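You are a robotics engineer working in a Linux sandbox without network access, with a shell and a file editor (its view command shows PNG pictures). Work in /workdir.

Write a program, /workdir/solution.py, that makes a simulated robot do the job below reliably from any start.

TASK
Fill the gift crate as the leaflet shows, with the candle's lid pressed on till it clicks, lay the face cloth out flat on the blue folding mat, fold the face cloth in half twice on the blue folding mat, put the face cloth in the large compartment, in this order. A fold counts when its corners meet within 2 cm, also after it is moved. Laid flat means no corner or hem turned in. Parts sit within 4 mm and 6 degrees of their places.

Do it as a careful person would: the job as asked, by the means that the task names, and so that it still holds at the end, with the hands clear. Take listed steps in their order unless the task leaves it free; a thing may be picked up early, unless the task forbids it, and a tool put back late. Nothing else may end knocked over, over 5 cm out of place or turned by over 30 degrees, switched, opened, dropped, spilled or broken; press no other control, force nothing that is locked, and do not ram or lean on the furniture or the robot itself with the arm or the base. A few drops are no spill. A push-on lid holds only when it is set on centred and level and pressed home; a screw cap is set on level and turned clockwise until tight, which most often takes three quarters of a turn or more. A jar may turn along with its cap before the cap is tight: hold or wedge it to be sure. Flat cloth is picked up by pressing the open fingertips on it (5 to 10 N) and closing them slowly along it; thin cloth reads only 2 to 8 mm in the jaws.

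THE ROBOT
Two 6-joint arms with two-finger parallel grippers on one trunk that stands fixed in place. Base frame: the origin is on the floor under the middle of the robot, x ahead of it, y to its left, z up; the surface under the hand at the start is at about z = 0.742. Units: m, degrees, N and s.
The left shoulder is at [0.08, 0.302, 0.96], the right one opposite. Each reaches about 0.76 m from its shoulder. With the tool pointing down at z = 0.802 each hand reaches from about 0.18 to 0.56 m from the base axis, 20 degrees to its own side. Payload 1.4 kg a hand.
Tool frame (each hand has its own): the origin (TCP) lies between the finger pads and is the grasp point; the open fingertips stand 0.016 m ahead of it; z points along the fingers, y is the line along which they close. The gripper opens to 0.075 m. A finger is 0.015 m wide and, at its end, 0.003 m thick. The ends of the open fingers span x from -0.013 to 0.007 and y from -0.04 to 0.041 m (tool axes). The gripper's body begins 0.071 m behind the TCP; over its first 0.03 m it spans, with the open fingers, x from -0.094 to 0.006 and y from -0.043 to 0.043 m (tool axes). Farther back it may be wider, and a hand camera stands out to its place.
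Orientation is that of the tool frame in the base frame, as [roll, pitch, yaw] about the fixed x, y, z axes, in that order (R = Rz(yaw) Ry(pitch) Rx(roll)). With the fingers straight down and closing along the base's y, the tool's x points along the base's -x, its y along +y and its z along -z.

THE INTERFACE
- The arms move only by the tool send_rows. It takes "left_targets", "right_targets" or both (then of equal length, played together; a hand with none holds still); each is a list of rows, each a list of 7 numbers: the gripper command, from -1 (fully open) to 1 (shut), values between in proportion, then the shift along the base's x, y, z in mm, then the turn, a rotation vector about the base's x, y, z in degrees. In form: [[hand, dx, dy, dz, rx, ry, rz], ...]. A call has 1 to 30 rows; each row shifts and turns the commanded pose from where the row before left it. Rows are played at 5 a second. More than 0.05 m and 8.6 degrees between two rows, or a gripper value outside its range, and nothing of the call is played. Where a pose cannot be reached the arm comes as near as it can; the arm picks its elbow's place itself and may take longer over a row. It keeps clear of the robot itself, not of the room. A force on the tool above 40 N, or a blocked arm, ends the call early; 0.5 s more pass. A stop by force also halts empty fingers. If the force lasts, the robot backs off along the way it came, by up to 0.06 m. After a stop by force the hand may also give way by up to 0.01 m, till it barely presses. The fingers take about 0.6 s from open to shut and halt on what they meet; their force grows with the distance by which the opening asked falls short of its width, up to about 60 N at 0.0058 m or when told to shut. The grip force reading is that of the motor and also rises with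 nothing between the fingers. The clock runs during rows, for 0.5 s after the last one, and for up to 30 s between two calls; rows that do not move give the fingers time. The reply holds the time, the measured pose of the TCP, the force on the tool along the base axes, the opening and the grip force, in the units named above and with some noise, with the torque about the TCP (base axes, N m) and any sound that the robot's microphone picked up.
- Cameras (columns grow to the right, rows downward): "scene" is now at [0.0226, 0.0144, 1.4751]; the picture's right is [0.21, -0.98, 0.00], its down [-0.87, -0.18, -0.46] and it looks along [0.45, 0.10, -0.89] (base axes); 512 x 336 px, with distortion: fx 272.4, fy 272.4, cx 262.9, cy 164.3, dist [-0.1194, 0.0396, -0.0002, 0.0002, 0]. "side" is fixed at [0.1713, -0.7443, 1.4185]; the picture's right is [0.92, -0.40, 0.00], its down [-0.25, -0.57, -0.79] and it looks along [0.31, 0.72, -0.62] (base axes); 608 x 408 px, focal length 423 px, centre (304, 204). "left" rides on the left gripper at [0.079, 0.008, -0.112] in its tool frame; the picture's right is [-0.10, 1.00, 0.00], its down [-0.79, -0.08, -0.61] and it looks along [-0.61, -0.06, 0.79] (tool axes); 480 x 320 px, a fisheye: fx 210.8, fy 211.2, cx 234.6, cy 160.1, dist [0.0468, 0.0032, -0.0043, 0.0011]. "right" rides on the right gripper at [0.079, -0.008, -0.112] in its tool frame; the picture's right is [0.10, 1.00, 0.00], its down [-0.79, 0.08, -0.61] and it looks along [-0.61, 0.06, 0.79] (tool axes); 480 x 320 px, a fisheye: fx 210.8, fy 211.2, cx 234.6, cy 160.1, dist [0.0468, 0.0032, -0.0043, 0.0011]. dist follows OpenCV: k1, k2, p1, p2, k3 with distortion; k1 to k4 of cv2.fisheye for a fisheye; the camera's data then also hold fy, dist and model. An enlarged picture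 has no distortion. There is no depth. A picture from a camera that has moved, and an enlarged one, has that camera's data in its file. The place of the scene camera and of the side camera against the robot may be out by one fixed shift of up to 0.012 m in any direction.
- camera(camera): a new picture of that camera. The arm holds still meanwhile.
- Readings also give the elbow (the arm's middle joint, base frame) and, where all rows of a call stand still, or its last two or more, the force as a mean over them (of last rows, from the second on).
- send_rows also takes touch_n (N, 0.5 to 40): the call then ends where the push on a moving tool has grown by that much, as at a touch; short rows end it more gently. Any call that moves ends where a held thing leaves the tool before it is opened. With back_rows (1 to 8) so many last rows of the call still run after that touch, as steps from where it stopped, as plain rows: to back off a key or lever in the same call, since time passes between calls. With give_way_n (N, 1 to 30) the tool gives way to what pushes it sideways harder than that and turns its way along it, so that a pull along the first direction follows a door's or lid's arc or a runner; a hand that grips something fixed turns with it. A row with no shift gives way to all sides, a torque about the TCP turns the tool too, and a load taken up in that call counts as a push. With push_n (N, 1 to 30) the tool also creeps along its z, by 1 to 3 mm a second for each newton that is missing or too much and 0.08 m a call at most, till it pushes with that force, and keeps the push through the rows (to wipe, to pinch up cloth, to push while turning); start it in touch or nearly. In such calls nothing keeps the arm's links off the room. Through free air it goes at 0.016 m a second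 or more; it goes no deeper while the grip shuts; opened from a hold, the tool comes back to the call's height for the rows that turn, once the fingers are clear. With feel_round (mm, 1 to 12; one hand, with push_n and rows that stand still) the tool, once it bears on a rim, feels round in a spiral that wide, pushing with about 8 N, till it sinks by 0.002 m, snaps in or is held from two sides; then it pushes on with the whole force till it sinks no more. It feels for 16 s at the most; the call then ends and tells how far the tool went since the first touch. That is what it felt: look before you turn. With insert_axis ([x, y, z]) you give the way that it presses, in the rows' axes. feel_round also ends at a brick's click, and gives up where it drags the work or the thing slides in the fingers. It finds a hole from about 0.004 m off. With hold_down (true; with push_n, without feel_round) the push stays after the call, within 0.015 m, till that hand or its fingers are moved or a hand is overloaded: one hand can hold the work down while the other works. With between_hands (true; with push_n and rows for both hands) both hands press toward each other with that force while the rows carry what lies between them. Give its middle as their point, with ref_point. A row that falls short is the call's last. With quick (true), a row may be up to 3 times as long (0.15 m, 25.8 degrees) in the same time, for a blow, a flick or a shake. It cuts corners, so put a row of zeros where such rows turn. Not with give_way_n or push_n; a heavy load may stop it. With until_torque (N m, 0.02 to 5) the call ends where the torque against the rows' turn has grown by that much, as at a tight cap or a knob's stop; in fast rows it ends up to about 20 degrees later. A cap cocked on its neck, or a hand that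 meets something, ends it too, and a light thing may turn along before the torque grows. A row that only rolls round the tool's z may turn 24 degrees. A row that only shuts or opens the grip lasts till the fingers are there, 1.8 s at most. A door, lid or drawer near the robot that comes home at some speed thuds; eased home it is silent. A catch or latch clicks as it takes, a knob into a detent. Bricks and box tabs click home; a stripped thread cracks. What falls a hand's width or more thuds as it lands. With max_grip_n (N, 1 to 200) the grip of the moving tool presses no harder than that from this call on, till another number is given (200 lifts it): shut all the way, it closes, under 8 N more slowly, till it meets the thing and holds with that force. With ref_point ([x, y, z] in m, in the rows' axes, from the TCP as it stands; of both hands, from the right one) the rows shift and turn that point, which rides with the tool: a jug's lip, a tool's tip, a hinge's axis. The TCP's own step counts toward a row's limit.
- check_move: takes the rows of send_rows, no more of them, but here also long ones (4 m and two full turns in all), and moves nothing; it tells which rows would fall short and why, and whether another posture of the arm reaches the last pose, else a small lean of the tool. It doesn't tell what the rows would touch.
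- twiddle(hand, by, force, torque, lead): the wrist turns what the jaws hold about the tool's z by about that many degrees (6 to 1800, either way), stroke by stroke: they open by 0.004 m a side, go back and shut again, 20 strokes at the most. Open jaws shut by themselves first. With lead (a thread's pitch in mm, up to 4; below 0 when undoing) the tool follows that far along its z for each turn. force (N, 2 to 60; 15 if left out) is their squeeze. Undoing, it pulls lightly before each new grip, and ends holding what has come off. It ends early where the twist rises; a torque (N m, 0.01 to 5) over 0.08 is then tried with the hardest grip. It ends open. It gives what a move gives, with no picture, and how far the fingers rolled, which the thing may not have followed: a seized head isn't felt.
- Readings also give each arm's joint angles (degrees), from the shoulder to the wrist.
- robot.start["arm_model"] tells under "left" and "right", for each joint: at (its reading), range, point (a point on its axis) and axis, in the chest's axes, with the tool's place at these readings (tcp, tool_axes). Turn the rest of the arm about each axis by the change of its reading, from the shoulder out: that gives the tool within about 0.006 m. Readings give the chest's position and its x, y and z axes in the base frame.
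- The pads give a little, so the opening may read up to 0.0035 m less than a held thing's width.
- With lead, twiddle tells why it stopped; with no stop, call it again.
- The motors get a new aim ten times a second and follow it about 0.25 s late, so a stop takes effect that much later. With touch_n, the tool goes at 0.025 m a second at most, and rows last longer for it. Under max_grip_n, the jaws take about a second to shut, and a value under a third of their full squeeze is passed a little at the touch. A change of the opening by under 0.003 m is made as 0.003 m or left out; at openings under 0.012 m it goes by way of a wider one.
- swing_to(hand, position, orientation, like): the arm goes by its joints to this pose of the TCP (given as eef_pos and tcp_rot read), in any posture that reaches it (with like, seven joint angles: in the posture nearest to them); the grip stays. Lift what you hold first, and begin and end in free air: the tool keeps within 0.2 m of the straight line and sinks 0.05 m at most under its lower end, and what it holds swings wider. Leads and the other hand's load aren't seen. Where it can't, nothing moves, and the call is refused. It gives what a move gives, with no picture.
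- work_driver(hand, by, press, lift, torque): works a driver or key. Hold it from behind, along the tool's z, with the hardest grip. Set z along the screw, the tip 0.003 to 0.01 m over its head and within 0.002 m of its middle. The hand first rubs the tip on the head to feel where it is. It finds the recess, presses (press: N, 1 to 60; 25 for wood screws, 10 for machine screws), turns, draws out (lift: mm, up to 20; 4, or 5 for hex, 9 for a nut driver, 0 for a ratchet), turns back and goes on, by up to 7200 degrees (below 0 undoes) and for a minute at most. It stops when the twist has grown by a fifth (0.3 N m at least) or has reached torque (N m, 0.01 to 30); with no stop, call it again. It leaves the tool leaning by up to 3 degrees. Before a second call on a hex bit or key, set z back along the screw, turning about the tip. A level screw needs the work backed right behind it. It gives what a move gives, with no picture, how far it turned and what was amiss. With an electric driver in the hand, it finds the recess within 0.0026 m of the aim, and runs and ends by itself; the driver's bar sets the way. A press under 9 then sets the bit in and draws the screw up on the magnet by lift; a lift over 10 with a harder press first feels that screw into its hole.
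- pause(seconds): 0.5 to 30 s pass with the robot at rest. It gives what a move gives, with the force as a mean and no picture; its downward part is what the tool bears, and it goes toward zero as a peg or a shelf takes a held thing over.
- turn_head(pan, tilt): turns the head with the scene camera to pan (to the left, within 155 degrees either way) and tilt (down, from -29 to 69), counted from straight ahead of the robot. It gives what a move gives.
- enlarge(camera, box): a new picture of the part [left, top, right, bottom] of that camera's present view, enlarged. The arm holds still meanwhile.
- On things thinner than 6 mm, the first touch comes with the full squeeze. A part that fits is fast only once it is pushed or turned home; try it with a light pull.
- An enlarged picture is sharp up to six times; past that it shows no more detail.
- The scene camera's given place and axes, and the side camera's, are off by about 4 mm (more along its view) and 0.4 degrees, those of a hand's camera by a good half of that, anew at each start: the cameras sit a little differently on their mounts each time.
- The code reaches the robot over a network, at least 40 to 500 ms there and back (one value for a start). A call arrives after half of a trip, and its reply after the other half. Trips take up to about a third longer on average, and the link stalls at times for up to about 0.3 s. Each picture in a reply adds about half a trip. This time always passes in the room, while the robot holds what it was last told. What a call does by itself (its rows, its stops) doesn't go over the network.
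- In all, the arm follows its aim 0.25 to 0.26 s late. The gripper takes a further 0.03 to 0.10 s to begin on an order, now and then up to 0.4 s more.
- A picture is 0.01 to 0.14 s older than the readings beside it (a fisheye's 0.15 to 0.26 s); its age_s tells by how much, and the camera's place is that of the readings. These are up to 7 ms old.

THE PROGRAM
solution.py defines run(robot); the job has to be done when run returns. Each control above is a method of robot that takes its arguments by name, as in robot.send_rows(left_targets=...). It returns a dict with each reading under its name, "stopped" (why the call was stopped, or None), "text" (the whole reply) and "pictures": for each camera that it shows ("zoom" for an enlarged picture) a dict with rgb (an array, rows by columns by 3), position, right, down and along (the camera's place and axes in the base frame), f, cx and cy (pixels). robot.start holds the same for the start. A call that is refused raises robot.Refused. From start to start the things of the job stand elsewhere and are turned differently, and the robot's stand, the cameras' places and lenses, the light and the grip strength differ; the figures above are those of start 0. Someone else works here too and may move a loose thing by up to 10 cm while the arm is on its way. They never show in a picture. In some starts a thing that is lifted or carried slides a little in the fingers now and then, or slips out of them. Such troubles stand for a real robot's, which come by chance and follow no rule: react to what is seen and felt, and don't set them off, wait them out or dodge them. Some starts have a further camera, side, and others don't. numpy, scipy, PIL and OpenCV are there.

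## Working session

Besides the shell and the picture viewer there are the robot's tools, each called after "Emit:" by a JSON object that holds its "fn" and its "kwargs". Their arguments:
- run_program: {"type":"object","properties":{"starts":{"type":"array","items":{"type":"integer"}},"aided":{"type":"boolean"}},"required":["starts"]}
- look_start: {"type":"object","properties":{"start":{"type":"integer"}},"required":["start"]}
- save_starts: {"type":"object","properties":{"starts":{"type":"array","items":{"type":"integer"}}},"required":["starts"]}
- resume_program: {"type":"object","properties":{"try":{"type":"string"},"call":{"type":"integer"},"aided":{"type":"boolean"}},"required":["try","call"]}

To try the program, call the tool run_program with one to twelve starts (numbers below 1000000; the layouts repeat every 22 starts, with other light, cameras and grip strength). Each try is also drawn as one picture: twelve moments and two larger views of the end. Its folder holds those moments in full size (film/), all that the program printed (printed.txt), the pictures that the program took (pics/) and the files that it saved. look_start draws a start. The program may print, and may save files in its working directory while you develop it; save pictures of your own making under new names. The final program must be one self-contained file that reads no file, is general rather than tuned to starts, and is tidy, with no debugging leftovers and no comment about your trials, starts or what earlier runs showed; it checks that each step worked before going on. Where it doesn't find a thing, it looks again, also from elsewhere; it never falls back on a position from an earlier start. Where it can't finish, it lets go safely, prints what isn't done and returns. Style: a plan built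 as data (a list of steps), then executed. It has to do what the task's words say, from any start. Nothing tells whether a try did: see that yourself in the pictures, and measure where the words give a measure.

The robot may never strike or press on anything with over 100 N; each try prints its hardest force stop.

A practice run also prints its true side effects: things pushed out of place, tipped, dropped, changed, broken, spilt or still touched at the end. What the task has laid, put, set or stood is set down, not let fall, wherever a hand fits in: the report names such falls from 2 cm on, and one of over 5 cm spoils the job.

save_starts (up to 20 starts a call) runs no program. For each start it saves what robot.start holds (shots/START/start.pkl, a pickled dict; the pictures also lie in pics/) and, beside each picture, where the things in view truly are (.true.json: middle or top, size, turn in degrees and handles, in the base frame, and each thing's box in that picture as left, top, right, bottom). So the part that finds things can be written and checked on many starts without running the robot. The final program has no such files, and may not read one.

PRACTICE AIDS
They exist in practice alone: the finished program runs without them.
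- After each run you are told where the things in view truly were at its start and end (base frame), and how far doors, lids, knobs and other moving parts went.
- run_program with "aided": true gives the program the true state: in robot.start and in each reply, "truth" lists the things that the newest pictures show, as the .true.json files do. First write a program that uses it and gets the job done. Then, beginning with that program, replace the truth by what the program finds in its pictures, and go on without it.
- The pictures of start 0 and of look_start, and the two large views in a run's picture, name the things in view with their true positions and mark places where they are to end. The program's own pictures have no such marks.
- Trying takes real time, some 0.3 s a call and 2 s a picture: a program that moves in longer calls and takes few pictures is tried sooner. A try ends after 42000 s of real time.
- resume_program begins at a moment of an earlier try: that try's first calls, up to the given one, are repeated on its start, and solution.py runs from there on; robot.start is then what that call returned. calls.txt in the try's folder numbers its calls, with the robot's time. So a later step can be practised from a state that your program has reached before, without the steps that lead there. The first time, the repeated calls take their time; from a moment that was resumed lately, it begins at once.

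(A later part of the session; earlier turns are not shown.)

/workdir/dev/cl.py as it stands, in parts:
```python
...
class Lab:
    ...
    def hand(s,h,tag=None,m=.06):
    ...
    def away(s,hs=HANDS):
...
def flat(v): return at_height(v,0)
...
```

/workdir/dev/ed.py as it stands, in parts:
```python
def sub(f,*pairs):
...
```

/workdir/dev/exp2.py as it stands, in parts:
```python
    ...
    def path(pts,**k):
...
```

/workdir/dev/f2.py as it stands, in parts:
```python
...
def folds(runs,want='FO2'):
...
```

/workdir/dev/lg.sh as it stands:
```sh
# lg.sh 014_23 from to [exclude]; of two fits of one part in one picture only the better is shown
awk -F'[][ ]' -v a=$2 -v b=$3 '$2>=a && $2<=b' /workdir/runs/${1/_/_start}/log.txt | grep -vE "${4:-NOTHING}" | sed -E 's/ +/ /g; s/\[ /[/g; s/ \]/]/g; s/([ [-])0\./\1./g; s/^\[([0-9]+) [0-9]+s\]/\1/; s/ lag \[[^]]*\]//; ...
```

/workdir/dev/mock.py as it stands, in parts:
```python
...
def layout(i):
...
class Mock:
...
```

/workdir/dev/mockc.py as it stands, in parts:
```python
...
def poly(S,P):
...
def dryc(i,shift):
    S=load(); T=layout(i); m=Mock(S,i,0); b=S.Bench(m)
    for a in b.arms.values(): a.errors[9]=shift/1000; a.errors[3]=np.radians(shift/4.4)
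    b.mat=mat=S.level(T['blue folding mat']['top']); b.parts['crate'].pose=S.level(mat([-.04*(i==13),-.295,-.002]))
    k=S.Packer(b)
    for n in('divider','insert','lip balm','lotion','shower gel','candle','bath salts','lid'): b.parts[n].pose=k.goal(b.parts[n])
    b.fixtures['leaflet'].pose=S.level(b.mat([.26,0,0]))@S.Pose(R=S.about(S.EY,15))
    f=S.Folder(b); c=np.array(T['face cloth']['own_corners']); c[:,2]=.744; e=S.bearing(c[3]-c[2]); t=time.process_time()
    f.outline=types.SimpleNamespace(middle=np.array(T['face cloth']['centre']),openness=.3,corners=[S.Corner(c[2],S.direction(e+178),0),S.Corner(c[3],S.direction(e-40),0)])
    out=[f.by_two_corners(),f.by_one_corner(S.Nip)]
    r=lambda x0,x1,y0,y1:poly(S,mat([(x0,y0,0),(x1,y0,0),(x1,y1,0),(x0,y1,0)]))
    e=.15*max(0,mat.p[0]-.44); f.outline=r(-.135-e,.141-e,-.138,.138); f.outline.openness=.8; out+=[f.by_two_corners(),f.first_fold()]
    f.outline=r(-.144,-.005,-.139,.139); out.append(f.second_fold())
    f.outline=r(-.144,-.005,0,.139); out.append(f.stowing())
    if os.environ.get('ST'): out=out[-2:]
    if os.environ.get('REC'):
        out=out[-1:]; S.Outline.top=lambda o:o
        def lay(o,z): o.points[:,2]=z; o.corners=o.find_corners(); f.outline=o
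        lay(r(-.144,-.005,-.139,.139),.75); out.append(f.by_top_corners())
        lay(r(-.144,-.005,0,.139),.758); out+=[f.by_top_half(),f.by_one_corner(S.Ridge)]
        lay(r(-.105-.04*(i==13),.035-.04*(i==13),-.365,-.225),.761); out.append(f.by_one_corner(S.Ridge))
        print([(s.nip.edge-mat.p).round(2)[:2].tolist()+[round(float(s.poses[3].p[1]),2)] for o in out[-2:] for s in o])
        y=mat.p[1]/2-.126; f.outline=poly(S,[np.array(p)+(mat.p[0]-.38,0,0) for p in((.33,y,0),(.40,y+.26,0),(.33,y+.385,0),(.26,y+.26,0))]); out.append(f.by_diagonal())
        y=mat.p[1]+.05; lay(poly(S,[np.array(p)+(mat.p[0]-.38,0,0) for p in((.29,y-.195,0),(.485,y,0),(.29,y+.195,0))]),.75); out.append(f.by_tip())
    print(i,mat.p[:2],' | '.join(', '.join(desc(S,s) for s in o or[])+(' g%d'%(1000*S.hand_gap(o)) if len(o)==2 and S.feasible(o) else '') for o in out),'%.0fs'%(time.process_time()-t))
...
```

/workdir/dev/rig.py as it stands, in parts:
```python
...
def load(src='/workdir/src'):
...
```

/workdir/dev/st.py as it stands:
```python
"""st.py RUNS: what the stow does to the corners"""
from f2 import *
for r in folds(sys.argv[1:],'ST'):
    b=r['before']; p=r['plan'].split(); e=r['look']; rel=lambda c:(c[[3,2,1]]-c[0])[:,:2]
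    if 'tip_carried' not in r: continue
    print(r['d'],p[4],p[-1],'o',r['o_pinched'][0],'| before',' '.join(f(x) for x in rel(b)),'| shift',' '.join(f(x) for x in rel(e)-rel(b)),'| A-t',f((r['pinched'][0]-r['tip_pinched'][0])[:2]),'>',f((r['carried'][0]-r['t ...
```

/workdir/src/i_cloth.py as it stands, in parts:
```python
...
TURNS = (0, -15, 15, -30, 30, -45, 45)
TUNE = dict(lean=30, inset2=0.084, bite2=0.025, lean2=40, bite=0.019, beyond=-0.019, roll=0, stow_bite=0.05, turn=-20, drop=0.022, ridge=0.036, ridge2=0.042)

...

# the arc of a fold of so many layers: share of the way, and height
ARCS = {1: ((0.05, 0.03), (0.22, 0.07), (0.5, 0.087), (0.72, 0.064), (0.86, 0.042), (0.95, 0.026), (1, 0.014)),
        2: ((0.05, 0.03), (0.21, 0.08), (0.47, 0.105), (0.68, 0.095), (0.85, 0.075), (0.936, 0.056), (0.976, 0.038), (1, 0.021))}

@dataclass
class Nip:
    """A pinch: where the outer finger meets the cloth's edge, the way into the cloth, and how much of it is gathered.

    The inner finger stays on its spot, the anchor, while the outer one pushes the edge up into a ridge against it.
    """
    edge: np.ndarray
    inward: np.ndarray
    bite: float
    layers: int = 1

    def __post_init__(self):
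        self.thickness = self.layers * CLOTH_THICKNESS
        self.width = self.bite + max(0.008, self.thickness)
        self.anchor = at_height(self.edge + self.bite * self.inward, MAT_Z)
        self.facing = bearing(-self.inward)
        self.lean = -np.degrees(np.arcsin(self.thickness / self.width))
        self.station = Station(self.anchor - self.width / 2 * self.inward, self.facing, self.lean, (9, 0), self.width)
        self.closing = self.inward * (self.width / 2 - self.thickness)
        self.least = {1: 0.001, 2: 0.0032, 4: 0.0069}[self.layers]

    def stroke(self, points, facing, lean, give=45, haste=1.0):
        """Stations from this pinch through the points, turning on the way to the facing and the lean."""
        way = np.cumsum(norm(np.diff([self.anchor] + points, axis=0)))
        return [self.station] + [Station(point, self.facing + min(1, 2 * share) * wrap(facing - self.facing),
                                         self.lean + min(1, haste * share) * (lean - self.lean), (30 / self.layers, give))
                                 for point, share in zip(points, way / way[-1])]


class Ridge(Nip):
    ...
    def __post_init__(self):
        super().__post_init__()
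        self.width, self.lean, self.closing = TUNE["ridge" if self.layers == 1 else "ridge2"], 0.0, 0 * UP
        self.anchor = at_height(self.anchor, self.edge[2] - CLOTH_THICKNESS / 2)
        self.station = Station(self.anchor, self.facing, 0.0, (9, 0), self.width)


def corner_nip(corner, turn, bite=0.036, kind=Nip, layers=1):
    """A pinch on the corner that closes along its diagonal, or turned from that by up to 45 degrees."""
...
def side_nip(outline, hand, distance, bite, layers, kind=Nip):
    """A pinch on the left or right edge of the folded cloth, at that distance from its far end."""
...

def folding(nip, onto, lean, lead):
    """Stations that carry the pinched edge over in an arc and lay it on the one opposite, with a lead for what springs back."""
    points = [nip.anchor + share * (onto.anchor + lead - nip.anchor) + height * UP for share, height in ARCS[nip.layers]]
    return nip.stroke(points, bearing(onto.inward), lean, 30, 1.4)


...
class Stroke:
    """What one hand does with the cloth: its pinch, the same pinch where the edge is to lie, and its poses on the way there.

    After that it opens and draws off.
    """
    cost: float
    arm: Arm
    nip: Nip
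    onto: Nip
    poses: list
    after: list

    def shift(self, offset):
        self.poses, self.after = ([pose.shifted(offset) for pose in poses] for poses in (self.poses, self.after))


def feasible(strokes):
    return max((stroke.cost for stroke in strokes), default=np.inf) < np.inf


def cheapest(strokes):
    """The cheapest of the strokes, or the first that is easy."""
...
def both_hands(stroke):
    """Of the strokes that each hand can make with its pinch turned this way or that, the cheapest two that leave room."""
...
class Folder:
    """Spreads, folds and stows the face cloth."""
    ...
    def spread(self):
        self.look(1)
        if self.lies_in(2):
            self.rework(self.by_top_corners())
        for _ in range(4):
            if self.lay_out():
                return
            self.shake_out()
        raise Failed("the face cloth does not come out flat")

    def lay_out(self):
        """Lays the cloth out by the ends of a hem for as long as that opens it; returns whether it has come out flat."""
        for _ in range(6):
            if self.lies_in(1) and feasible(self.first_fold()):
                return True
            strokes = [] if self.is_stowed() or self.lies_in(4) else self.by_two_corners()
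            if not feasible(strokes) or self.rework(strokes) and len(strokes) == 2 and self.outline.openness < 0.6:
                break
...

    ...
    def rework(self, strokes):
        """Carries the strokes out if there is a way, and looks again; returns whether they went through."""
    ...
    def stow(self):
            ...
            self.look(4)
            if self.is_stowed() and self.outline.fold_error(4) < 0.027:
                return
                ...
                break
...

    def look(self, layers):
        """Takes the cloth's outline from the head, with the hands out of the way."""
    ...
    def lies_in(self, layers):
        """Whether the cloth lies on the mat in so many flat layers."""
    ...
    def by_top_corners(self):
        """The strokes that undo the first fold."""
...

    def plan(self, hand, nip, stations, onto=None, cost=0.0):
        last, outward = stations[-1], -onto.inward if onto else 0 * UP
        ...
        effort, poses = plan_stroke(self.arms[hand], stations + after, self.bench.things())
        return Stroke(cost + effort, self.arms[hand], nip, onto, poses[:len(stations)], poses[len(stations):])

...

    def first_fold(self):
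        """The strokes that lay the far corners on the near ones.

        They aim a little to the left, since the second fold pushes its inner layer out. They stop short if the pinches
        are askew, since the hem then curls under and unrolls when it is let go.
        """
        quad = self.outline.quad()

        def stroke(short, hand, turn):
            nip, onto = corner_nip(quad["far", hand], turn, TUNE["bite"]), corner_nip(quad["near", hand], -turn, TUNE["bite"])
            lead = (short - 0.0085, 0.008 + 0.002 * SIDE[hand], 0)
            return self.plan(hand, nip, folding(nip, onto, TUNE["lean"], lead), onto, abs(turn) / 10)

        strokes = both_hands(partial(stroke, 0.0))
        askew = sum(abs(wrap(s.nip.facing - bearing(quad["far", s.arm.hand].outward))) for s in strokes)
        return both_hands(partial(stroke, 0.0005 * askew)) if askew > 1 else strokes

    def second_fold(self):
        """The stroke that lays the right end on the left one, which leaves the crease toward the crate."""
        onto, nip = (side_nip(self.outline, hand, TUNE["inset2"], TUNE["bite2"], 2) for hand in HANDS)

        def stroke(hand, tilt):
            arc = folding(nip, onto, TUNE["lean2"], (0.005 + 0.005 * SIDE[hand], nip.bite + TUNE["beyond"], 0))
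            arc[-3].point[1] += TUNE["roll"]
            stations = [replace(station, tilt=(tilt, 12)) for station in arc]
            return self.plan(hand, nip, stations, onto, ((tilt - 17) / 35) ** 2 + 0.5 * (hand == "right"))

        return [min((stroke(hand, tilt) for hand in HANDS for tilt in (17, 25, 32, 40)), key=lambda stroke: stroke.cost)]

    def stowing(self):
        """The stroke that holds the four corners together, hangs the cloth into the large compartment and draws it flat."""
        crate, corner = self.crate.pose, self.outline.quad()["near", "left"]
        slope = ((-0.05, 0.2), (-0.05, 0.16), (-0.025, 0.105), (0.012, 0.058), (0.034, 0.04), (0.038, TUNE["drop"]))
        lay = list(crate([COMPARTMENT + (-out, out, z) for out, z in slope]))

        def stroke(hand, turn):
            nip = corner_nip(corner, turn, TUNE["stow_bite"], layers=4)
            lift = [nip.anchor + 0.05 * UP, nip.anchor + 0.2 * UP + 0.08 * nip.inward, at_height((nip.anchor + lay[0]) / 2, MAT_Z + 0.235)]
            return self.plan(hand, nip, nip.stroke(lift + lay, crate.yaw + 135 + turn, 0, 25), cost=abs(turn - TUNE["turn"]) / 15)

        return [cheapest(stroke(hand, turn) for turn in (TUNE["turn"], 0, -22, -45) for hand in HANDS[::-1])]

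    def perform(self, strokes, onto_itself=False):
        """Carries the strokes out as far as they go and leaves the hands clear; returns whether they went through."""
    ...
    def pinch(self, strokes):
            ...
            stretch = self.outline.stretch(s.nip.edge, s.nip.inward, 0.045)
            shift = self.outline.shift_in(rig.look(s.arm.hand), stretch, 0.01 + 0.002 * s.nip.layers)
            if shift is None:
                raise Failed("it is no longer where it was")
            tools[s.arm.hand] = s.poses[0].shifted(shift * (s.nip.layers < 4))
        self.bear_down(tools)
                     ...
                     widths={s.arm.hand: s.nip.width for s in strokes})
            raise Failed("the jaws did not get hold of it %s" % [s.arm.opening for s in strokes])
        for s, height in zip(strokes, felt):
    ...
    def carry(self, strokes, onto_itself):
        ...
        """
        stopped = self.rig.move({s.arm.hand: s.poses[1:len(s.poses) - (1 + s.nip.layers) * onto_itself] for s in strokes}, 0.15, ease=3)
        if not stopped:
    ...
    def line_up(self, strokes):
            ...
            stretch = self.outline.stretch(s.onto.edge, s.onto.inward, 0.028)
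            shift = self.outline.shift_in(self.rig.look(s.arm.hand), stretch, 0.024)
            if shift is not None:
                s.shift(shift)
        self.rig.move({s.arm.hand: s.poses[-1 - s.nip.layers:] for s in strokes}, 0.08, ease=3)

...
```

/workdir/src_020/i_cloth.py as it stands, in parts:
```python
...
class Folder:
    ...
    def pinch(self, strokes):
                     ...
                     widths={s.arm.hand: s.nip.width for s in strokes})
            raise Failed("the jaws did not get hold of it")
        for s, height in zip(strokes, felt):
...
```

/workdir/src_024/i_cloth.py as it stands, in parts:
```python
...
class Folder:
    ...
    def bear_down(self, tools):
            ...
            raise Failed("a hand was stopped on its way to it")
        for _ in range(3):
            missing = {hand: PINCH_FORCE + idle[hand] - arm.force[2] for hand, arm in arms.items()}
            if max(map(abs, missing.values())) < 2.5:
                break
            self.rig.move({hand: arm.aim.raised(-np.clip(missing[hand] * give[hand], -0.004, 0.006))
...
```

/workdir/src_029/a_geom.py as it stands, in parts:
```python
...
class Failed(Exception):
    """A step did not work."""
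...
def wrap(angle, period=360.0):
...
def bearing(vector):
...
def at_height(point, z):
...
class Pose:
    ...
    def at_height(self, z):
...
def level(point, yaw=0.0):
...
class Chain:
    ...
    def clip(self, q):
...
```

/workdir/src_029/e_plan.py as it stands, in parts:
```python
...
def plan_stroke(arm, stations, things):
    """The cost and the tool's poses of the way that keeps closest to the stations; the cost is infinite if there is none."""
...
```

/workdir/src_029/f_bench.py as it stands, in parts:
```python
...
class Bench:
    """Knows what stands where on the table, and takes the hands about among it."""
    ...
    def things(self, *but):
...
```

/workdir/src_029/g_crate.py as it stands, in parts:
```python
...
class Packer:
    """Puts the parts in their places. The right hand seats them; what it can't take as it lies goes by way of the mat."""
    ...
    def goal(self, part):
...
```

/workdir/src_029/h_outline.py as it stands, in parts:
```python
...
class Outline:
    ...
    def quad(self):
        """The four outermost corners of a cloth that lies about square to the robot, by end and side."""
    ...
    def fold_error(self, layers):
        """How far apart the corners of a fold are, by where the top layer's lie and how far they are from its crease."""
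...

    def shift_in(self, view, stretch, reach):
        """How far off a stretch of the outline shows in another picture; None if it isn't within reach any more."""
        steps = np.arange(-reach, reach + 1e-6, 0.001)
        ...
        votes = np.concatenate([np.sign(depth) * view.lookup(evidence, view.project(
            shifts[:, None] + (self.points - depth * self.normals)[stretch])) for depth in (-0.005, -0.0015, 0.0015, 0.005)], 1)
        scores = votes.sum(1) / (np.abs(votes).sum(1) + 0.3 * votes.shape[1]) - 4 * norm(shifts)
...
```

```bash
cd /workdir/dev; python cq.py 029; python f2.py 029; python st.py 029
```

```text
330 {turn:-22,drop:0.022} | two.l#45 0.56 !the jaws did not get hold  | two.l#55 0.55 | two.l#73 0.55 | two#97 0.99 | FO1#122 D(3,7) C(-8,13) e15.5 | FO2.l#140 D(3,7) C(8,15) B(11,15) =18 e14.7 | ST#160 D(-15,20) C(-19,17) B(-23,15) =27 e44.3 !All steps are done.
331 {turn:0,drop:0.022} | two#49 1.0 | FO1#75 D(3,1) C(-4,7) e6.9 | FO2.l#93 D(3,1) C(4,11) B(-1,-3) =14 e11.4 | ST#110 D(10,8) C(11,16) B(2,2) =19 e7.8 !All steps are done.
335 {turn:-22,drop:0.032} | two#48 1.0 | FO1#73 D(5,9) C(-8,13) e16.2 !the corners of the face cl | top#99 1.0 | FO1#128 D(3,4) C(1,13) e11.2 | FO2.r#150 D(3,3) C(2,4) B(8,-3) =9 e6.1 | ST#166 D(1,6) C(-4,-2) B(-5,-13) =19 e18.9 !All steps are done.
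337 {turn:0,drop:0.032} | two#50 1.0 | FO1#77 D(0,2) C(-8,8) e8.3 | FO2.l#97 D(1,3) C(-3,11) B(-4,4) =11 e11.6 | ST#114 D(8,8) C(5,9) B(2,4) =11 e7.3 !All steps are done.
338 {turn:0,drop:0.032} | two#51 0.99 | FO1#77 D(-1,1) C(-3,10) e10.3 | FO2.l#95 D(-1,1) C(5,4) B(5,-7) =11 e9.5 | ST#112 D(2,6) C(10,5) B(6,-4) =11 e13.5 !All steps are done.
340 {turn:0,drop:0.022} | two#48 1.0 | FO1#74 D(3,2) C(-6,10) e10.6 | FO2.l#93 D(4,2) C(4,18) B(-1,10) =18 e14.9 | ST#111 D(5,4) C(5,17) B(-5,13) =17 e11.6 !All steps are done.
342 {turn:-22,drop:0.022} | two#47 0.99 | FO1#75 D(4,0) C(-5,6) e7.9 | FO2.l#93 D(4,2) C(-2,13) B(8,7) =13 e17.2 | ST#109 D(-1,3) C(-8,10) B(-7,3) =12 e12.9 !All steps are done.
343 {turn:-22,drop:0.032} | two#47 1.0 | FO1#75 D(6,7) C(2,13) e16.5 !the corners of the face cl | top#102 0.99 | FO1#128 D(19,-2) C(3,13) e23.4 !the corners of the face cl !the jaws did not get hold  | top#149 0.51
345 {turn:-45,drop:0.022} | two#51 1.0 | FO1#77 D(3,3) C(-4,9) e9.7 | FO2.l#95 D(4,3) C(6,4) B(6,-4) =8 e10.9 | ST#113 D(5,6) C(5,6) B(1,-3) =9 e9.8 !All steps are done.
346 {turn:-45,drop:0.032} | two#50 1.0 | FO1#78 D(0,4) C(-13,8) e11.1 !the jaws did not get hold  | FO2.r#92 D(1,3) C(-5,-269) B(1,-276) =279 e4.8 | FO2.r#112 D(1,3) C(-2,-4) B(7,-9) =13 e11.6 | ST#129 D(-1,7) C(-4,-11) B(-1,-19) =26 e26.5 !All steps are done.
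347 {turn:-45,drop:0.032} | two.l#44 0.48 | two#68 1.0 | FO1#94 D(7,-7) C(-11,12) e29.1 !the corners of the face cl | top#122 0.99 | two#143 1.0 | FO1#171 D(1,3) C(-3,13) e12.7
351 {turn:-22,drop:0.032} | two#49 1.0 | FO1#74 D(-1,0) C(-1,7) e4.9 | FO2.l#94 D(-1,0) C(5,6) B(0,-7) =13 e5.3 | ST#112 D(18,36) C(14,36) B(6,22) =40 e18.8 !All steps are done.
330 l -91/-14/10 -100/39/10 o 4.2 | A pin -1,-8   car -1,-7   end -1,-7   sh [-1, -11] | car B-t -30,-12,26  | t-A 66,-2,22    B-t -55,17  C-t -58,17 
331 l -101/-14/47 -95/39/32 o 3.8 | A pin -1,-11  car -1,-9   end -1,-8   sh [-2, -9] | car B-t -20,-39,12  | t-A 62,-14,22   B-t -63,11  C-t -58,25 
335 r -95/-14/9 -92/20/10 o 4.8 | A pin 0,0     car 0,1     end 0,1     sh [-2, 2] | car B-t -43,-14,15  | t-A 54,-10,22   B-t -46,7   C-t -52,14 
337 l -98/-14/40 -94/39/25 o 4.1 | A pin 0,-10   car 0,-9    end 0,-9    sh [-1, -10] | car B-t -26,-34,17  | t-A 61,-14,20   B-t -65,18  C-t -64,25 
338 l -97/-14/17 -93/39/17 o 4.0 | A pin 0,-5    car 0,-4    end -1,-4   sh [0, -7] | car B-t -47,1,12    | t-A 64,-14,22   B-t -59,7   C-t -59,18 
340 l -100/-14/40 -95/39/25 o 3.9 | A pin -1,-12  car -2,-12  end -2,-12  sh [-3, -14] | car B-t -36,-29,15  | t-A 62,-16,21   B-t -63,26  C-t -58,34 
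342 l -96/-14/39 -89/39/25 o 4.0 | A pin -1,-11  car -2,-11  end -2,-11  sh [-2, -12] | car B-t -22,-34,21  | t-A 64,-9,22    B-t -56,16  C-t -66,22 
345 l -99/-14/17 -93/39/17 o 5.9 | A pin 0,-4    car -1,-4   end -1,-4   sh [0, -7] | car B-t -22,-39,1   | t-A 64,-15,23   B-t -58,11  C-t -58,19 
346 r -102/-14/32 -81/29/32 o 5.1 | A pin -1,-3   car -1,-3   end 0,-1    sh [-1, 4] | car B-t -34,-13,13  | t-A 52,-10,22   B-t -45,1   C-t -54,6  
351 l -103/-14/40 -97/39/25 o 4.8 | A pin -1,-7   car -1,-6   end -1,-6   sh [0, -9] | car B-t -47,8,19    | t-A 62,-21,21   B-t -62,14  C-t -57,27 
029_330 93/-16/-12 85/-16/9 o 10.1 | before 3,7     8,15    11,15   | shift -18,13  -27,2   -34,0   | A-t -25,24  > -23,-1 
029_331 135/-14/25 129/-8/17 o 8.0 | before 3,1     4,11    -1,-3   | shift 7,7     7,5     3,5     | A-t -6,-7   > -8,-2  
029_335 101/-14/-5 112/0/2 o 11.0 | before 3,3     2,4     8,-3    | shift -2,3    -6,-6   -13,-10 | A-t -13,11  > -18,12 
029_337 140/-14/25 130/0/17 o 8.5 | before 1,3     -3,11   -4,4    | shift 7,5     8,-2    6,0     | A-t -3,-1   > -4,1   
029_338 145/-14/25 132/0/17 o 8.3 | before -1,1    5,4     5,-7    | shift 3,5     5,1     1,3     | A-t 0,4     > 0,4    
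029_340 136/-14/25 130/0/17 o 8.3 | before 4,2     4,18    -1,10   | shift 1,2     1,-1    -4,3    | A-t -14,-7  > -15,-1 
029_342 127/-14/2 110/0/17 o 8.4 | before 4,2     -2,13   8,7     | shift -5,1    -6,-3   -15,-4  | A-t -14,0   > -15,7  
029_345 145/-14/25 132/0/17 o 9.0 | before 4,3     6,4     6,-4    | shift 1,3     -1,2    -5,1    | A-t 4,9     > 5,10   
029_346 95/-16/25 90/0/25 o 9.7 | before 1,3     -2,-4   7,-9    | shift -2,4    -2,-7   -8,-10  | A-t -18,2   > -18,8  
029_351 118/-14/25 110/0/25 o 8.0 | before -1,0    5,6     0,-7    | shift 19,36   9,30    6,29    | A-t -19,27  > -40,3  
```

```bash
cd /workdir/dev
cat > /tmp/q.py <<'E'
import sys; sys.path.insert(0,'/workdir/dev')
from f2 import *
X=[]
for r in folds(['024','029']):
    if 'tip_lined' not in r: continue
    b=r['before']; p=r['plan'].split(); A,B,C,D=r['look']; anchor=ast.literal_eval(re.search(r'\[.*?\]',r['plan']).group())
    tp,tc,tl=r['tip_pinched'][0],r['tip_carried'][0],r['tip_lined'][0]
    x=dict(left=p[0]=='l',slip=tp[1]-anchor[1]-r['shift'][0][1],drift=(r['carried'][0]-b[0])[1],pin=(r['pinched'][0]-b[0])[1],L=(r['pinched'][0]-tp)[1],hi=(tc-r['pinched'][0])[1],hz=tc[2],lo=(tl-A)[1],o=r['o_pinched'][0],tilt=int(p[4].split('/')[2]),W=(b[0]-b[1])[1],yaw=int(p[-1].split('/')[0]),Bp=(r['pinched'][1]-tp)[1],B=(B-A)[1],C=(C-A)[1]); X.append(x)
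    print(r['d'],' '.join('%s=%g'%kv for kv in x.items()))
for keys in(('hi',),('hi','L'),('hi','lo'),('hi','lo','L'),('hi','lo','left'),('hi','lo','L','left'),('hi','lo','o','left'),('lo','drift')):
  for t in 'BC':
    M=np.array([[1]+[x[k] for k in keys] for x in X],float); y=np.array([x[t] for x in X]); w=np.linalg.lstsq(M,y,rcond=None)[0]
    print(t,keys,w.round(2),'sd %.1f'%np.sqrt(((M@w-y)**2).sum()/(len(y)-len(w))),end=' | ')
  print()
E
python /tmp/q.py
```

```text
024_308 left=1 slip=-12 drift=-5 pin=-5 L=257 hi=-26 hz=78 lo=5 o=6 tilt=10 W=276 yaw=-96 Bp=-17 B=12 C=17
024_313 left=0 slip=-7 drift=0 pin=-1 L=253 hi=-31 hz=78 lo=6 o=4.6 tilt=17 W=272 yaw=-86 Bp=-20 B=13 C=19
024_315 left=1 slip=-9 drift=-7 pin=-7 L=258 hi=-28 hz=78 lo=4 o=5.6 tilt=40 W=276 yaw=-92 Bp=-18 B=24 C=27
024_316 left=1 slip=-13 drift=-14 pin=-15 L=251 hi=-11 hz=79 lo=11 o=4.3 tilt=17 W=275 yaw=-93 Bp=-22 B=30 C=34
024_318 left=1 slip=-15 drift=-4 pin=-11 L=262 hi=-25 hz=80 lo=0 o=5.3 tilt=40 W=276 yaw=-94 Bp=-15 B=9 C=20
024_320 left=1 slip=-10 drift=-8 pin=-8 L=253 hi=-15 hz=77 lo=15 o=5.6 tilt=47 W=275 yaw=-89 Bp=-20 B=21 C=33
024_321 left=0 slip=-8 drift=-6 pin=-6 L=253 hi=-22 hz=73 lo=14 o=6.1 tilt=40 W=277 yaw=-79 Bp=-23 B=27 C=24
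024_323 left=1 slip=-11 drift=-12 pin=-14 L=250 hi=-12 hz=76 lo=9 o=4.6 tilt=17 W=275 yaw=-93 Bp=-23 B=33 C=34
024_324 left=0 slip=-9 drift=-5 pin=-5 L=255 hi=-32 hz=79 lo=8 o=4.4 tilt=32 W=276 yaw=-74 Bp=-20 B=8 C=13
024_326 left=1 slip=-9 drift=-7 pin=-7 L=254 hi=-27 hz=78 lo=2 o=4.2 tilt=17 W=276 yaw=-92 Bp=-20 B=13 C=23
024_329 left=1 slip=-13 drift=-7 pin=-9 L=263 hi=-22 hz=80 lo=4 o=5.9 tilt=40 W=276 yaw=-95 Bp=-15 B=20 C=29
029_330 left=1 slip=-8 drift=-7 pin=-8 L=245 hi=-27 hz=78 lo=-2 o=4.2 tilt=10 W=274 yaw=-100 Bp=-23 B=15 C=15
029_331 left=1 slip=-11 drift=-9 pin=-11 L=257 hi=-36 hz=77 lo=-14 o=3.8 tilt=47 W=275 yaw=-95 Bp=-18 B=-3 C=11
029_335 left=0 slip=-9 drift=1 pin=0 L=254 hi=-47 hz=79 lo=-10 o=4.8 tilt=9 W=270 yaw=-92 Bp=-17 B=-3 C=4
029_337 left=1 slip=-10 drift=-9 pin=-10 L=257 hi=-36 hz=75 lo=-14 o=4.1 tilt=40 W=276 yaw=-94 Bp=-20 B=4 C=11
029_338 left=1 slip=-11 drift=-4 pin=-5 L=260 hi=-41 hz=78 lo=-14 o=4 tilt=17 W=276 yaw=-93 Bp=-15 B=-7 C=4
029_340 left=1 slip=-11 drift=-12 pin=-12 L=256 hi=-37 hz=78 lo=-16 o=3.9 tilt=40 W=276 yaw=-95 Bp=-19 B=10 C=18
029_342 left=1 slip=-10 drift=-11 pin=-11 L=250 hi=-30 hz=76 lo=-9 o=4 tilt=39 W=274 yaw=-89 Bp=-23 B=7 C=13
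029_345 left=1 slip=-9 drift=-4 pin=-4 L=261 hi=-44 hz=79 lo=-15 o=5.9 tilt=17 W=276 yaw=-93 Bp=-16 B=-4 C=4
029_346 left=0 slip=-10 drift=-3 pin=-3 L=260 hi=-48 hz=79 lo=-10 o=5.1 tilt=32 W=276 yaw=-81 Bp=-12 B=-9 C=-4
029_351 left=1 slip=-11 drift=-6 pin=-7 L=265 hi=-47 hz=78 lo=-21 o=4.8 tilt=40 W=276 yaw=-97 Bp=-10 B=-7 C=6
B ('hi',) [42.64  1.06] sd 5.0 | C ('hi',) [45.21  0.92] sd 3.8 | 
B ('hi', 'L') [93.89  1.01 -0.21] sd 5.0 | C ('hi', 'L') [-23.28   0.98   0.27] sd 3.7 | 
B ('hi', 'lo') [37.05  0.86  0.24] sd 4.9 | C ('hi', 'lo') [ 4.563e+01  9.400e-01 -2.000e-02] sd 3.9 | 
B ('hi', 'lo', 'L') [83.6   0.83  0.23 -0.19] sd 4.9 | C ('hi', 'lo', 'L') [-2.303e+01  9.900e-01 -1.000e-02  2.700e-01] sd 3.8 | 
B ('hi', 'lo', 'left') [ 4.541e+01  1.060e+00  4.000e-02 -3.380e+00] sd 4.9 | C ('hi', 'lo', 'left') [38.49  0.76  0.15  2.89] sd 4.0 | 
B ('hi', 'lo', 'L', 'left') [75.75  0.98  0.09 -0.13 -2.37] sd 5.1 | C ('hi', 'lo', 'L', 'left') [-19.91   0.93   0.05   0.25   0.94] sd 4.0 | 
B ('hi', 'lo', 'o', 'left') [44.54  1.25 -0.18  1.58 -5.39] sd 5.0 | C ('hi', 'lo', 'o', 'left') [38.2   0.83  0.08  0.53  2.21] sd 4.1 | 
B ('lo', 'drift') [ 3.21  0.9  -1.35] sd 4.9 | C ('lo', 'drift') [ 9.92  0.72 -1.3 ] sd 4.9 | 
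```

```bash
cd /workdir/dev; cat > /tmp/q.py <<'E'
import sys; sys.path.insert(0,'/workdir/dev')
from mockc import *
def test(i,shift):
    S=load(); T=layout(i); m=Mock(S,i,0); b=S.Bench(m)
    for a in b.arms.values(): a.errors[9]=shift/1000; a.errors[3]=np.radians(shift/4.4)
    b.mat=mat=S.level(T['blue folding mat']['top']); b.parts['crate'].pose=S.level(mat([-.04*(i==13),-.295,-.002]))
    k=S.Packer(b)
    for n in('divider','insert','lip balm','lotion','shower gel','candle','bath salts','lid'): b.parts[n].pose=k.goal(b.parts[n])
    f=S.Folder(b); r=lambda x0,x1,y0,y1:poly(S,mat([(x0,y0,0),(x1,y0,0),(x1,y1,0),(x0,y1,0)])); o=[]
    for d in(-.015,0,.015,.03,.045,.06):
        c=r(-.140+d,d,0,.139).quad()['near','left']; n=S.corner_nip(c,0,.05,layers=4)
        o.append('%.3f:%.1f'%(c.point[0],S.plan_stroke(b.arms['right'],[n.station],b.things())[0]))
    print(i,shift,*o)
for s in(-20,0,20):
  for i in(0,11,5,17): test(i,s)
E
python /tmp/q.py; grep -h "quad" ../runs/029_start{330,335,347,338,343}/log.txt | cut -c1-90 | grep -v "area 0.[345][0-9] c.*xx" | awk '{print}' | grep -E "area (0.9|1.0|0.2)" | head -24
```

```text
0 -20 0.225:inf 0.240:inf 0.255:inf 0.270:inf 0.285:1.7 0.300:0.8
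11 -20 0.225:inf 0.240:inf 0.255:inf 0.270:inf 0.285:2.6 0.300:1.1
5 -20 0.225:inf 0.240:5.9 0.255:2.7 0.270:1.2 0.285:0.5 0.300:0.3
17 -20 0.275:8.5 0.290:1.7 0.305:1.2 0.320:1.2 0.335:1.3 0.350:1.4
0 0 0.225:inf 0.240:inf 0.255:inf 0.270:inf 0.285:4.0 0.300:1.0
11 0 0.225:inf 0.240:inf 0.255:inf 0.270:inf 0.285:6.3 0.300:1.4
5 0 0.225:inf 0.240:inf 0.255:3.0 0.270:1.5 0.285:0.8 0.300:0.4
17 0 0.275:inf 0.290:3.5 0.305:1.2 0.320:1.1 0.335:1.2 0.350:1.3
0 20 0.225:inf 0.240:inf 0.255:inf 0.270:inf 0.285:inf 0.300:6.3
11 20 0.225:inf 0.240:inf 0.255:inf 0.270:inf 0.285:inf 0.300:inf
5 20 0.225:inf 0.240:inf 0.255:8.8 0.270:4.2 0.285:2.1 0.300:1.0
17 20 0.275:inf 0.290:inf 0.305:6.3 0.320:1.4 0.335:1.1 0.350:1.2
[97 136s]   quad [[-148, 120], [-128, -157], [141, -141], [130, 124]] area 0.99 corners [(
[140 202s]   quad [[-147, 133], [-140, -9], [-2, 7], [-16, 143]] area 0.27 corners [(-16, 
[160 236s]   quad [[-106, -250], [-22, -369], [86, -288], [17, -204]] area 0.25 corners [(
[48 57s]   quad [[-131, 149], [-133, -126], [139, -137], [145, 129]] area 0.99 corners [(1
[99 132s]   quad [[-127, 134], [-131, -138], [145, -141], [146, 131]] area 1.00 corners [(
[150 201s]   quad [[-123, 139], [-130, 2], [10, 5], [12, 136]] area 0.26 corners [(12, 136
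[166 225s]   quad [[-103, -219], [-62, -361], [65, -309], [37, -215]] area 0.24 corners [(
[68 97s]   quad [[-141, 135], [-133, -140], [140, -139], [132, 128]] area 0.99 corners [(1
[122 187s]   quad [[-105, 155], [-127, -115], [147, -133], [161, 133]] area 0.99 corners [
[143 222s]   quad [[-149, 139], [-151, -137], [123, -134], [122, 137]] area 1.00 corners [
[51 64s]   quad [[-133, 139], [-138, -136], [136, -143], [138, 125]] area 1.00 corners [(1
[95 125s]   quad [[-141, 134], [-139, -4], [0, 4], [4, 138]] area 0.27 corners [(4, 138, 0
[112 153s]   quad [[-97, -228], [-116, -363], [26, -383], [35, -249]] area 0.27 corners [(
[47 79s]   quad [[-142, 150], [-151, -125], [124, -138], [132, 128]] area 1.00 corners [(1
[102 177s]   quad [[-135, 127], [-126, -144], [148, -142], [141, 128]] area 1.00 corners [
```

```bash
cd /workdir/dev; bash lg.sh 029_343 102 150 'crate|travel|CHECK|FIND' | cut -c1-125; grep -h leaflet ../runs/0{22,23,24,29}_start*/log.txt | head -3; python - <<'E'
import json,glob
from mock import layout
print([(i,round(T['leaflet']['centre'][0]-T['blue folding mat']['top'][0],2),round(T['leaflet']['centre'][1]-T['blue folding mat']['top'][1],2)) for i in range(22) for T in[layout(i)] if 'leaflet' in T and T['blue folding mat']['top'][0]<.45])
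E
```

```text
102 CLOTH look [[-137, 129, 3], [-129, -145, 4], [144, -141, 6], [136, 129, 7]] top 10 open .99
102 quad [[-135, 127], [-126, -144], [148, -142], [141, 128]] area 1.00 corners [(141, 128, .0), (-135, 127, .3), (-126, -144
102 FOLD 1
102 PERFORM l 2.5 [128, 115] 54/-8/47 > [-115, 124, 15] -24/29/10 | r 8.4 [136, -126] -83/-9/40 > [-109, -121, 15] 45/39/-12
105 shift [5, -1]
106 shift [1, -1]
108 pinched l o 1.9 F [5  2] tip [138, 118, 2] | r o 1.9 F [4 - 2] tip [145, -131, 5]
110 CLOTH pinched [[-127, 132, 3], [-125, -144, 4], [153, -131, 7], [138, 119, 8]] top 11 open 1.0
111 carried l o 1.7 F [ - 2] tip [-86, 124, 36] | r o 1.9 F [1  2] tip [-77, -121, 38]
113 CLOTH carried [[-128, 132, 3], [-126, -144, 4], [-77, -115, 41], [-88, 124, 38]] top 52 open .55
115 shift [6, 1]
116 shift [0, -1]
117 lined l o 1.7 F [1 -1 1] tip [-109, 124, 11] | r o 1.9 F [ 1 -3] tip [-109, -122, 15]
119 CLOTH lined [[-130, 131, 3], [-127, -143, 5], [-111, -115, 17], [-111, 124, 14]] top 28 open .53
121 released l o 46.1 F [-1 - -1] tip [-123, 139, 73] | r o 46.3 F [-1 - -2] tip [-111, -141, 81]
123 CLOTH released [[-133, 133, 3], [-127, -143, 3], [-124, -130, 9], [-114, 131, 9]] top 23 open .53
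128 CLOTH look [[-133, 133, 3], [-127, -143, 3], [-124, -130, 9], [-114, 131, 9]] top 23 open .53
128 quad [[-133, 131], [-126, -142], [14, -146], [12, 135]] area .53 corners [(12, 135, .0), (-133, 131, .1), (-126, -142, .0
128 fold_error 23.4
128 PRINT Could not fold the face cloth in half: the corners of the face cloth do not meet
128 FREE_HANDS
129 SPREAD
132 CLOTH look [[-133, 133, 3], [-127, -143, 3], [-124, -130, 9], [-114, 131, 9]] top 23 open .53
132 quad [[-131, 132], [-125, -142], [16, -146], [13, 135]] area .53 corners [(13, 135, .0), (-131, 132, .1), (-125, -142, .0
132 by_top_corners len 315
132 PERFORM l 1.5 [-83, 105] 138/0/2 > [91, 115, 12] -125/14/47 | r 1.9 [-89, -111] -147/0/2 > [91, -123, 12] 114/14/32
135 shift [-4, -2]
136 shift [-1, 1]
140 ! send_rows stopped in row 4 (left hand): the held thing left the tool; the commanded pose is now the measured one []
141 grip {'left': (0.0, .0043, 59.1), 'right': (0.0, .0, 45.1)}
142 PRINT face cloth: the jaws did not get hold of it [.036, .036]
149 CLOTH look [[-126, 130, 3], [-121, -144, 3], [-118, -135, 9], [-110, 128, 9]] top 20 open .51
149 quad [[-124, 130], [-119, -143], [19, -140], [21, 132]] area .52 corners [(21, 132, .0), (-124, 130, .1), (-119, -143, .1
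149 by_two_corners len 308
149 PERFORM l 1.3 [-98, 105] 143/-5/2 > [91, 115, 12] -125/14/47 | r 2.0 [-96, -116] -139/-5/-5 > [91, -123, 12] 114/14/32
[(5, 0.35, -0.02)]
```

```bash
cd /workdir/dev; python - <<'E'
from ed import sub
sub('src/i_cloth.py',
('TUNE = dict(','# the arc of a fold'),'''FOLD_ERRORS = {2: 0.02, 4: 0.02}
TUNE = dict(beyond=0.006, ridge2=0.04)

''',
'''    bite: float
    layers: int = 1
''','''    bite: float
    layers: int = 1
''',
'''        self.least = {1: 0.001, 2: 0.0032, 4: 0.0069}[self.layers]
''','''        self.least = {1: 0.001, 2: 0.0032, 4: 0.0069}[self.layers]
        self.exact = self.layers < 4
''',
'''        self.width, self.lean, self.closing = TUNE["ridge" if self.layers == 1 else "ridge2"], 0.0, 0 * UP
''','''        self.width, self.lean, self.closing, self.exact = 0.032 + self.thickness, 0.0, 0 * UP, False
''',
('def folding(','@dataclass\nclass Stroke'),'''def folding(nip, onto, lean, lead, drag=0 * UP):
    """Stations that carry the pinched edge over in an arc and lay it on the one opposite, with a lead for what springs back.

    The whole cloth may first be dragged some way.
    """
    arc = ((0, 0.012),) * bool(drag.any()) + ARCS[nip.layers]
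    points = [nip.anchor + drag + share * (onto.anchor + lead - nip.anchor) + height * UP for share, height in arc]
    return nip.stroke(points, bearing(onto.inward), lean, 30, 1.4)


''',
'''    After that it opens and draws off.
    """''','''    After that it opens and draws off. The cloth comes along by the drag before it is folded.
    """''',
'''    after: list

''','''    after: list
    drag: np.ndarray

''',
'''        if self.lies_in(2):
            self.rework(self.by_top_corners())
''','''        for _ in range(3):
            if self.lies_in(2):
                self.rework(self.by_top_corners())
''',
'''            if self.lies_in(1) and feasible(self.first_fold()):
''','''            if self.lies_in(1) and feasible(self.first_fold(), 5 + 2 * tried):
''',
'''        for _ in range(6):
            if self.lies_in(1)''','''        for tried in range(6):
            if self.lies_in(1)''',
'''def feasible(strokes):
    return max((stroke.cost for stroke in strokes), default=np.inf) < np.inf''','''def feasible(strokes, limit=np.inf):
    return max((stroke.cost for stroke in strokes), default=np.inf) < limit''',
'fold_error(4) < 0.027','fold_error(4) < 0.023',
'def plan(self, hand, nip, stations, onto=None, cost=0.0):','def plan(self, hand, nip, stations, onto=None, cost=0.0, drag=0 * UP):',
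'poses[:len(stations)], poses[len(stations):])','poses[:len(stations)], poses[len(stations):], drag)',
('    def first_fold(self):','    def perform('),'''    def first_fold(self):
        """The strokes that lay the far corners on the near ones, after drawing these far enough from the trunk for a hand.

        They aim a little to the left, since the second fold pushes its inner layer out. They stop short if the pinches
        are askew, since the hem then curls under and unrolls when it is let go.
        """
        quad = self.outline.quad()
        lacking = np.clip(TRUNK_X + self.arms["right"].errors[9] + 0.145 - quad["near", "left"].point[0], 0, 0.11)

        def stroke(drag, short, hand, turn):
            nip, onto = corner_nip(quad["far", hand], turn, 0.019), corner_nip(quad["near", hand], -turn, 0.019)
            lead = (short - 0.009 - 0.002 * SIDE[hand], 0.007 + 0.0015 * SIDE[hand], 0)
            return self.plan(hand, nip, folding(nip, onto, 30, lead, drag), onto, abs(turn) / 10, drag)

        for drag in (lacking * EX, lacking / 2 * EX, 0 * EX):
            strokes = both_hands(partial(stroke, drag, 0.0))
            if feasible(strokes) or not drag.any():
                break
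        askew = sum(abs(wrap(s.nip.facing - bearing(quad["far", s.arm.hand].outward))) for s in strokes)
        return both_hands(partial(stroke, drag, 0.0005 * min(askew, 30))) if askew > 1 else strokes

    def second_fold(self):
        """The stroke that lays the right end on the left one. It is the high part of its arc that decides where the crease forms."""
        onto, nip = (side_nip(self.outline, hand, 0.084, 0.025, 2) for hand in HANDS)

        def stroke(hand, tilt):
            arc = folding(nip, onto, 40, (0.005 + 0.004 * SIDE[hand], TUNE["beyond"], 0))
            stations = [replace(station, tilt=(tilt, 12)) for station in arc]
            return self.plan(hand, nip, stations, onto, ((tilt - 17) / 35) ** 2 + 0.5 * (hand == "right"))

        return [min((stroke(hand, tilt) for hand in HANDS for tilt in (17, 25, 32, 40)), key=lambda stroke: stroke.cost)]

    def stowing(self):
        """The stroke that holds the four corners together, hangs the cloth into the large compartment and draws it flat."""
        crate, corner = self.crate.pose, self.outline.quad()["near", "left"]
        slope = ((-0.05, 0.2), (-0.05, 0.16), (-0.025, 0.105), (0.012, 0.058), (0.034, 0.04), (0.038, 0.027))
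        lay = list(crate([COMPARTMENT + (0.004 - out, out, z) for out, z in slope]))

        def stroke(hand, turn):
            nip = corner_nip(corner, turn, 0.052, layers=4)
            lift = [nip.anchor + 0.05 * UP, nip.anchor + 0.2 * UP + 0.08 * nip.inward, at_height((nip.anchor + lay[0]) / 2, MAT_Z + 0.235)]
            return self.plan(hand, nip, nip.stroke(lift + lay, crate.yaw + 137 + turn, 0, 25), cost=abs(turn) / 5)

        return [cheapest(stroke(hand, turn) for turn in TURNS[:6] for hand in HANDS[::-1])]

''',
'''            shift = self.outline.shift_in(rig.look(s.arm.hand), stretch, 0.01 + 0.002 * s.nip.layers)
''','''            shift = self.outline.shift_in(rig.look(s.arm.hand), stretch, 0.012 if s.nip.exact else 0.02)
''',
'shift * (s.nip.layers < 4)','shift * s.nip.exact',
'''s.poses[1:len(s.poses) - (1 + s.nip.layers) * onto_itself]''','''s.poses[1:len(s.poses) - 2 * s.nip.layers * onto_itself]''',
'''s.poses[-1 - s.nip.layers:]''','''s.poses[-2 * s.nip.layers:]''',
'''            shift = self.outline.shift_in(self.rig.look(s.arm.hand), stretch, 0.024)
''','''            shift = self.outline.shift_in(self.rig.look(s.arm.hand), stretch, 0.024, s.drag)
''',
'raise Failed("the jaws did not get hold of it %s" % [s.arm.opening for s in strokes])','raise Failed("the jaws did not get hold of it")')
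sub('src/h_outline.py','''    def shift_in(self, view, stretch, reach):
        """How far off a stretch of the outline shows in another picture; None if it isn't within reach any more."""''','''    def shift_in(self, view, stretch, reach, drag=0.0):
        """How far off a stretch of the outline, dragged so far, shows in another picture; None if it isn't within reach."""''',
'(self.points - depth * self.normals)[stretch]','(self.points + drag - depth * self.normals)[stretch]')
E
grep -n "grip {" ../runs/029_start{346,330}/log.txt | cut -c1-150; bash lg.sh 029_346 78 86 | cut -c1-100
sed -i "s/out=out\[-2:\]/out=out[-3:]/; s/f.outline=r(-.144,-.005,-.139,.139); out.append(f.second_fold())/d=out[-1][0].drag[0]-e; print(round(d,3),end=' '); f.outline=r(-.14+d,d,-.139,.139); out.append(f.second_fold())/; s/f.outline=r(-.144,-.005,0,.139); out.append(f.stowing())/f.outline=r(-.14+d,d,0,.139); out.append(f.stowing())/" mockc.py;  (ST=1 python mockc.py -20 0 5 11 3 8 12 13 > /tmp/a.txt &  ST=1 python mockc.py 20  0 5 11 3 8 12 13 > /tmp/b.txt; wait); cat /tmp/a.txt /tmp/b.txt
```

```text
78 CLOTH look [[-138, 143, 3], [-134, -131, 3], [-147, -123, 7], [-138, 147, 10]] top 17 open .51
78 quad [[-134, 147], [-144, -124], [-2, -139], [1, 142]] area .51 corners [(1, 142, .0), (-134, 147
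78 fold_error 11.1
78 FOLD 2
78 CHECKPOINT 78
78 PERFORM r 1.8 [-82, -109] -102/-14/32 > [-84, 128, 22] -77/29/32
79 travel r [.396 -.209 .829] m 36.3 o .0342
80 shift [2, 1]
0.048 0 [0.38  0.065] l 1.8 48/-8/25>-25/20/10, r 1.6 -45/-8/17>35/20/10 g110 | l 0.6 -99/-14/17>-95/39/17 | r 0.5 144/-13/32>134/0/17 9s
0.048 5 [ 0.38  -0.085] l 1.2 48/-8/32>-35/20/10, r 2.0 -50/-8/10>35/20/2 g117 | r 1.8 -99/-14/25>-80/29/25 | r 0.6 144/-13/17>132/0/17 7s
0.048 11 [0.38  0.115] l 2.2 50/-8/25>-25/20/2, r 1.8 -39/-8/25>35/20/10 g121 | l 0.5 -99/-14/17>-90/39/17 | r 0.5 144/-13/40>134/0/17 10s
0.0 3 [0.43  0.115] l 2.3 50/-8/32>-25/20/2, r 3.5 -69/-8/25>40/29/10 g133 | l 0.5 -99/-14/17>-90/39/17 | r 0.5 144/-13/40>134/0/25 11s
0.0 8 [0.43  0.065] l 1.9 50/-8/32>-35/20/2, r 1.7 -54/-8/25>35/20/10 g132 | l 0.6 -99/-14/17>-95/39/17 | r 0.5 144/-13/32>134/0/17 10s
0.0 12 [ 0.43  -0.035] l 1.3 50/-8/32>-35/20/10, r 2.0 -39/-8/25>35/20/2 g123 | l 1.1 -99/-14/40>-95/39/25 | r 0.5 144/-13/17>132/-8/17 8s
-0.014 13 [ 0.53  -0.085] l 1.8 54/-8/47>-25/29/10, r 7.7 -83/-9/32>45/39/-12 g126 | r 1.8 -99/-14/32>-75/29/32 | r 0.6 135/-13/25>132/-8/17 5s
0.088 0 [0.38  0.065] l 1.9 48/-8/25>-35/20/2, r 1.3 -50/-8/10>34/29/10 g86 | l 0.6 -99/-14/17>-95/39/17 | r 0.5 144/-13/32>139/0/10 10s
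0.088 5 [ 0.38  -0.085] l 1.2 48/-8/25>-35/20/10, r 2.0 -48/-8/10>35/20/2 g95 | r 1.7 -99/-14/25>-80/29/25 | r 0.6 141/-13/17>137/0/10 8s
0.088 11 [0.38  0.115] l 2.2 48/-8/25>-25/20/2, r 1.3 -45/-8/17>34/29/10 g95 | l 0.5 -99/-14/17>-90/39/17 | r 0.5 144/-13/40>139/0/10 11s
0.038 3 [0.43  0.115] l 2.2 50/-8/25>-25/20/2, r 1.7 -39/-8/25>34/29/10 g95 | l 0.5 -99/-14/17>-90/39/17 | r 0.5 144/-13/40>134/0/17 10s
0.038 8 [0.43  0.065] l 1.8 50/-8/25>-35/20/2, r 1.6 -48/-8/17>34/29/10 g99 | l 0.6 -99/-14/17>-95/39/17 | r 0.4 144/-13/32>134/0/17 12s
0.038 12 [ 0.43  -0.035] l 1.3 48/-8/32>-35/20/2, r 1.7 -45/-8/17>35/20/2 g89 | l 1.1 -99/-14/40>-95/39/25 | r 0.5 144/-13/25>132/0/17 11s
-0.014 13 [ 0.53  -0.085] l 1.4 54/-8/40>-34/29/10, r 2.8 -54/-8/32>25/29/2 g109 | r 1.7 -99/-14/32>-80/29/32 | r 0.5 135/-13/25>132/0/17 7s
```

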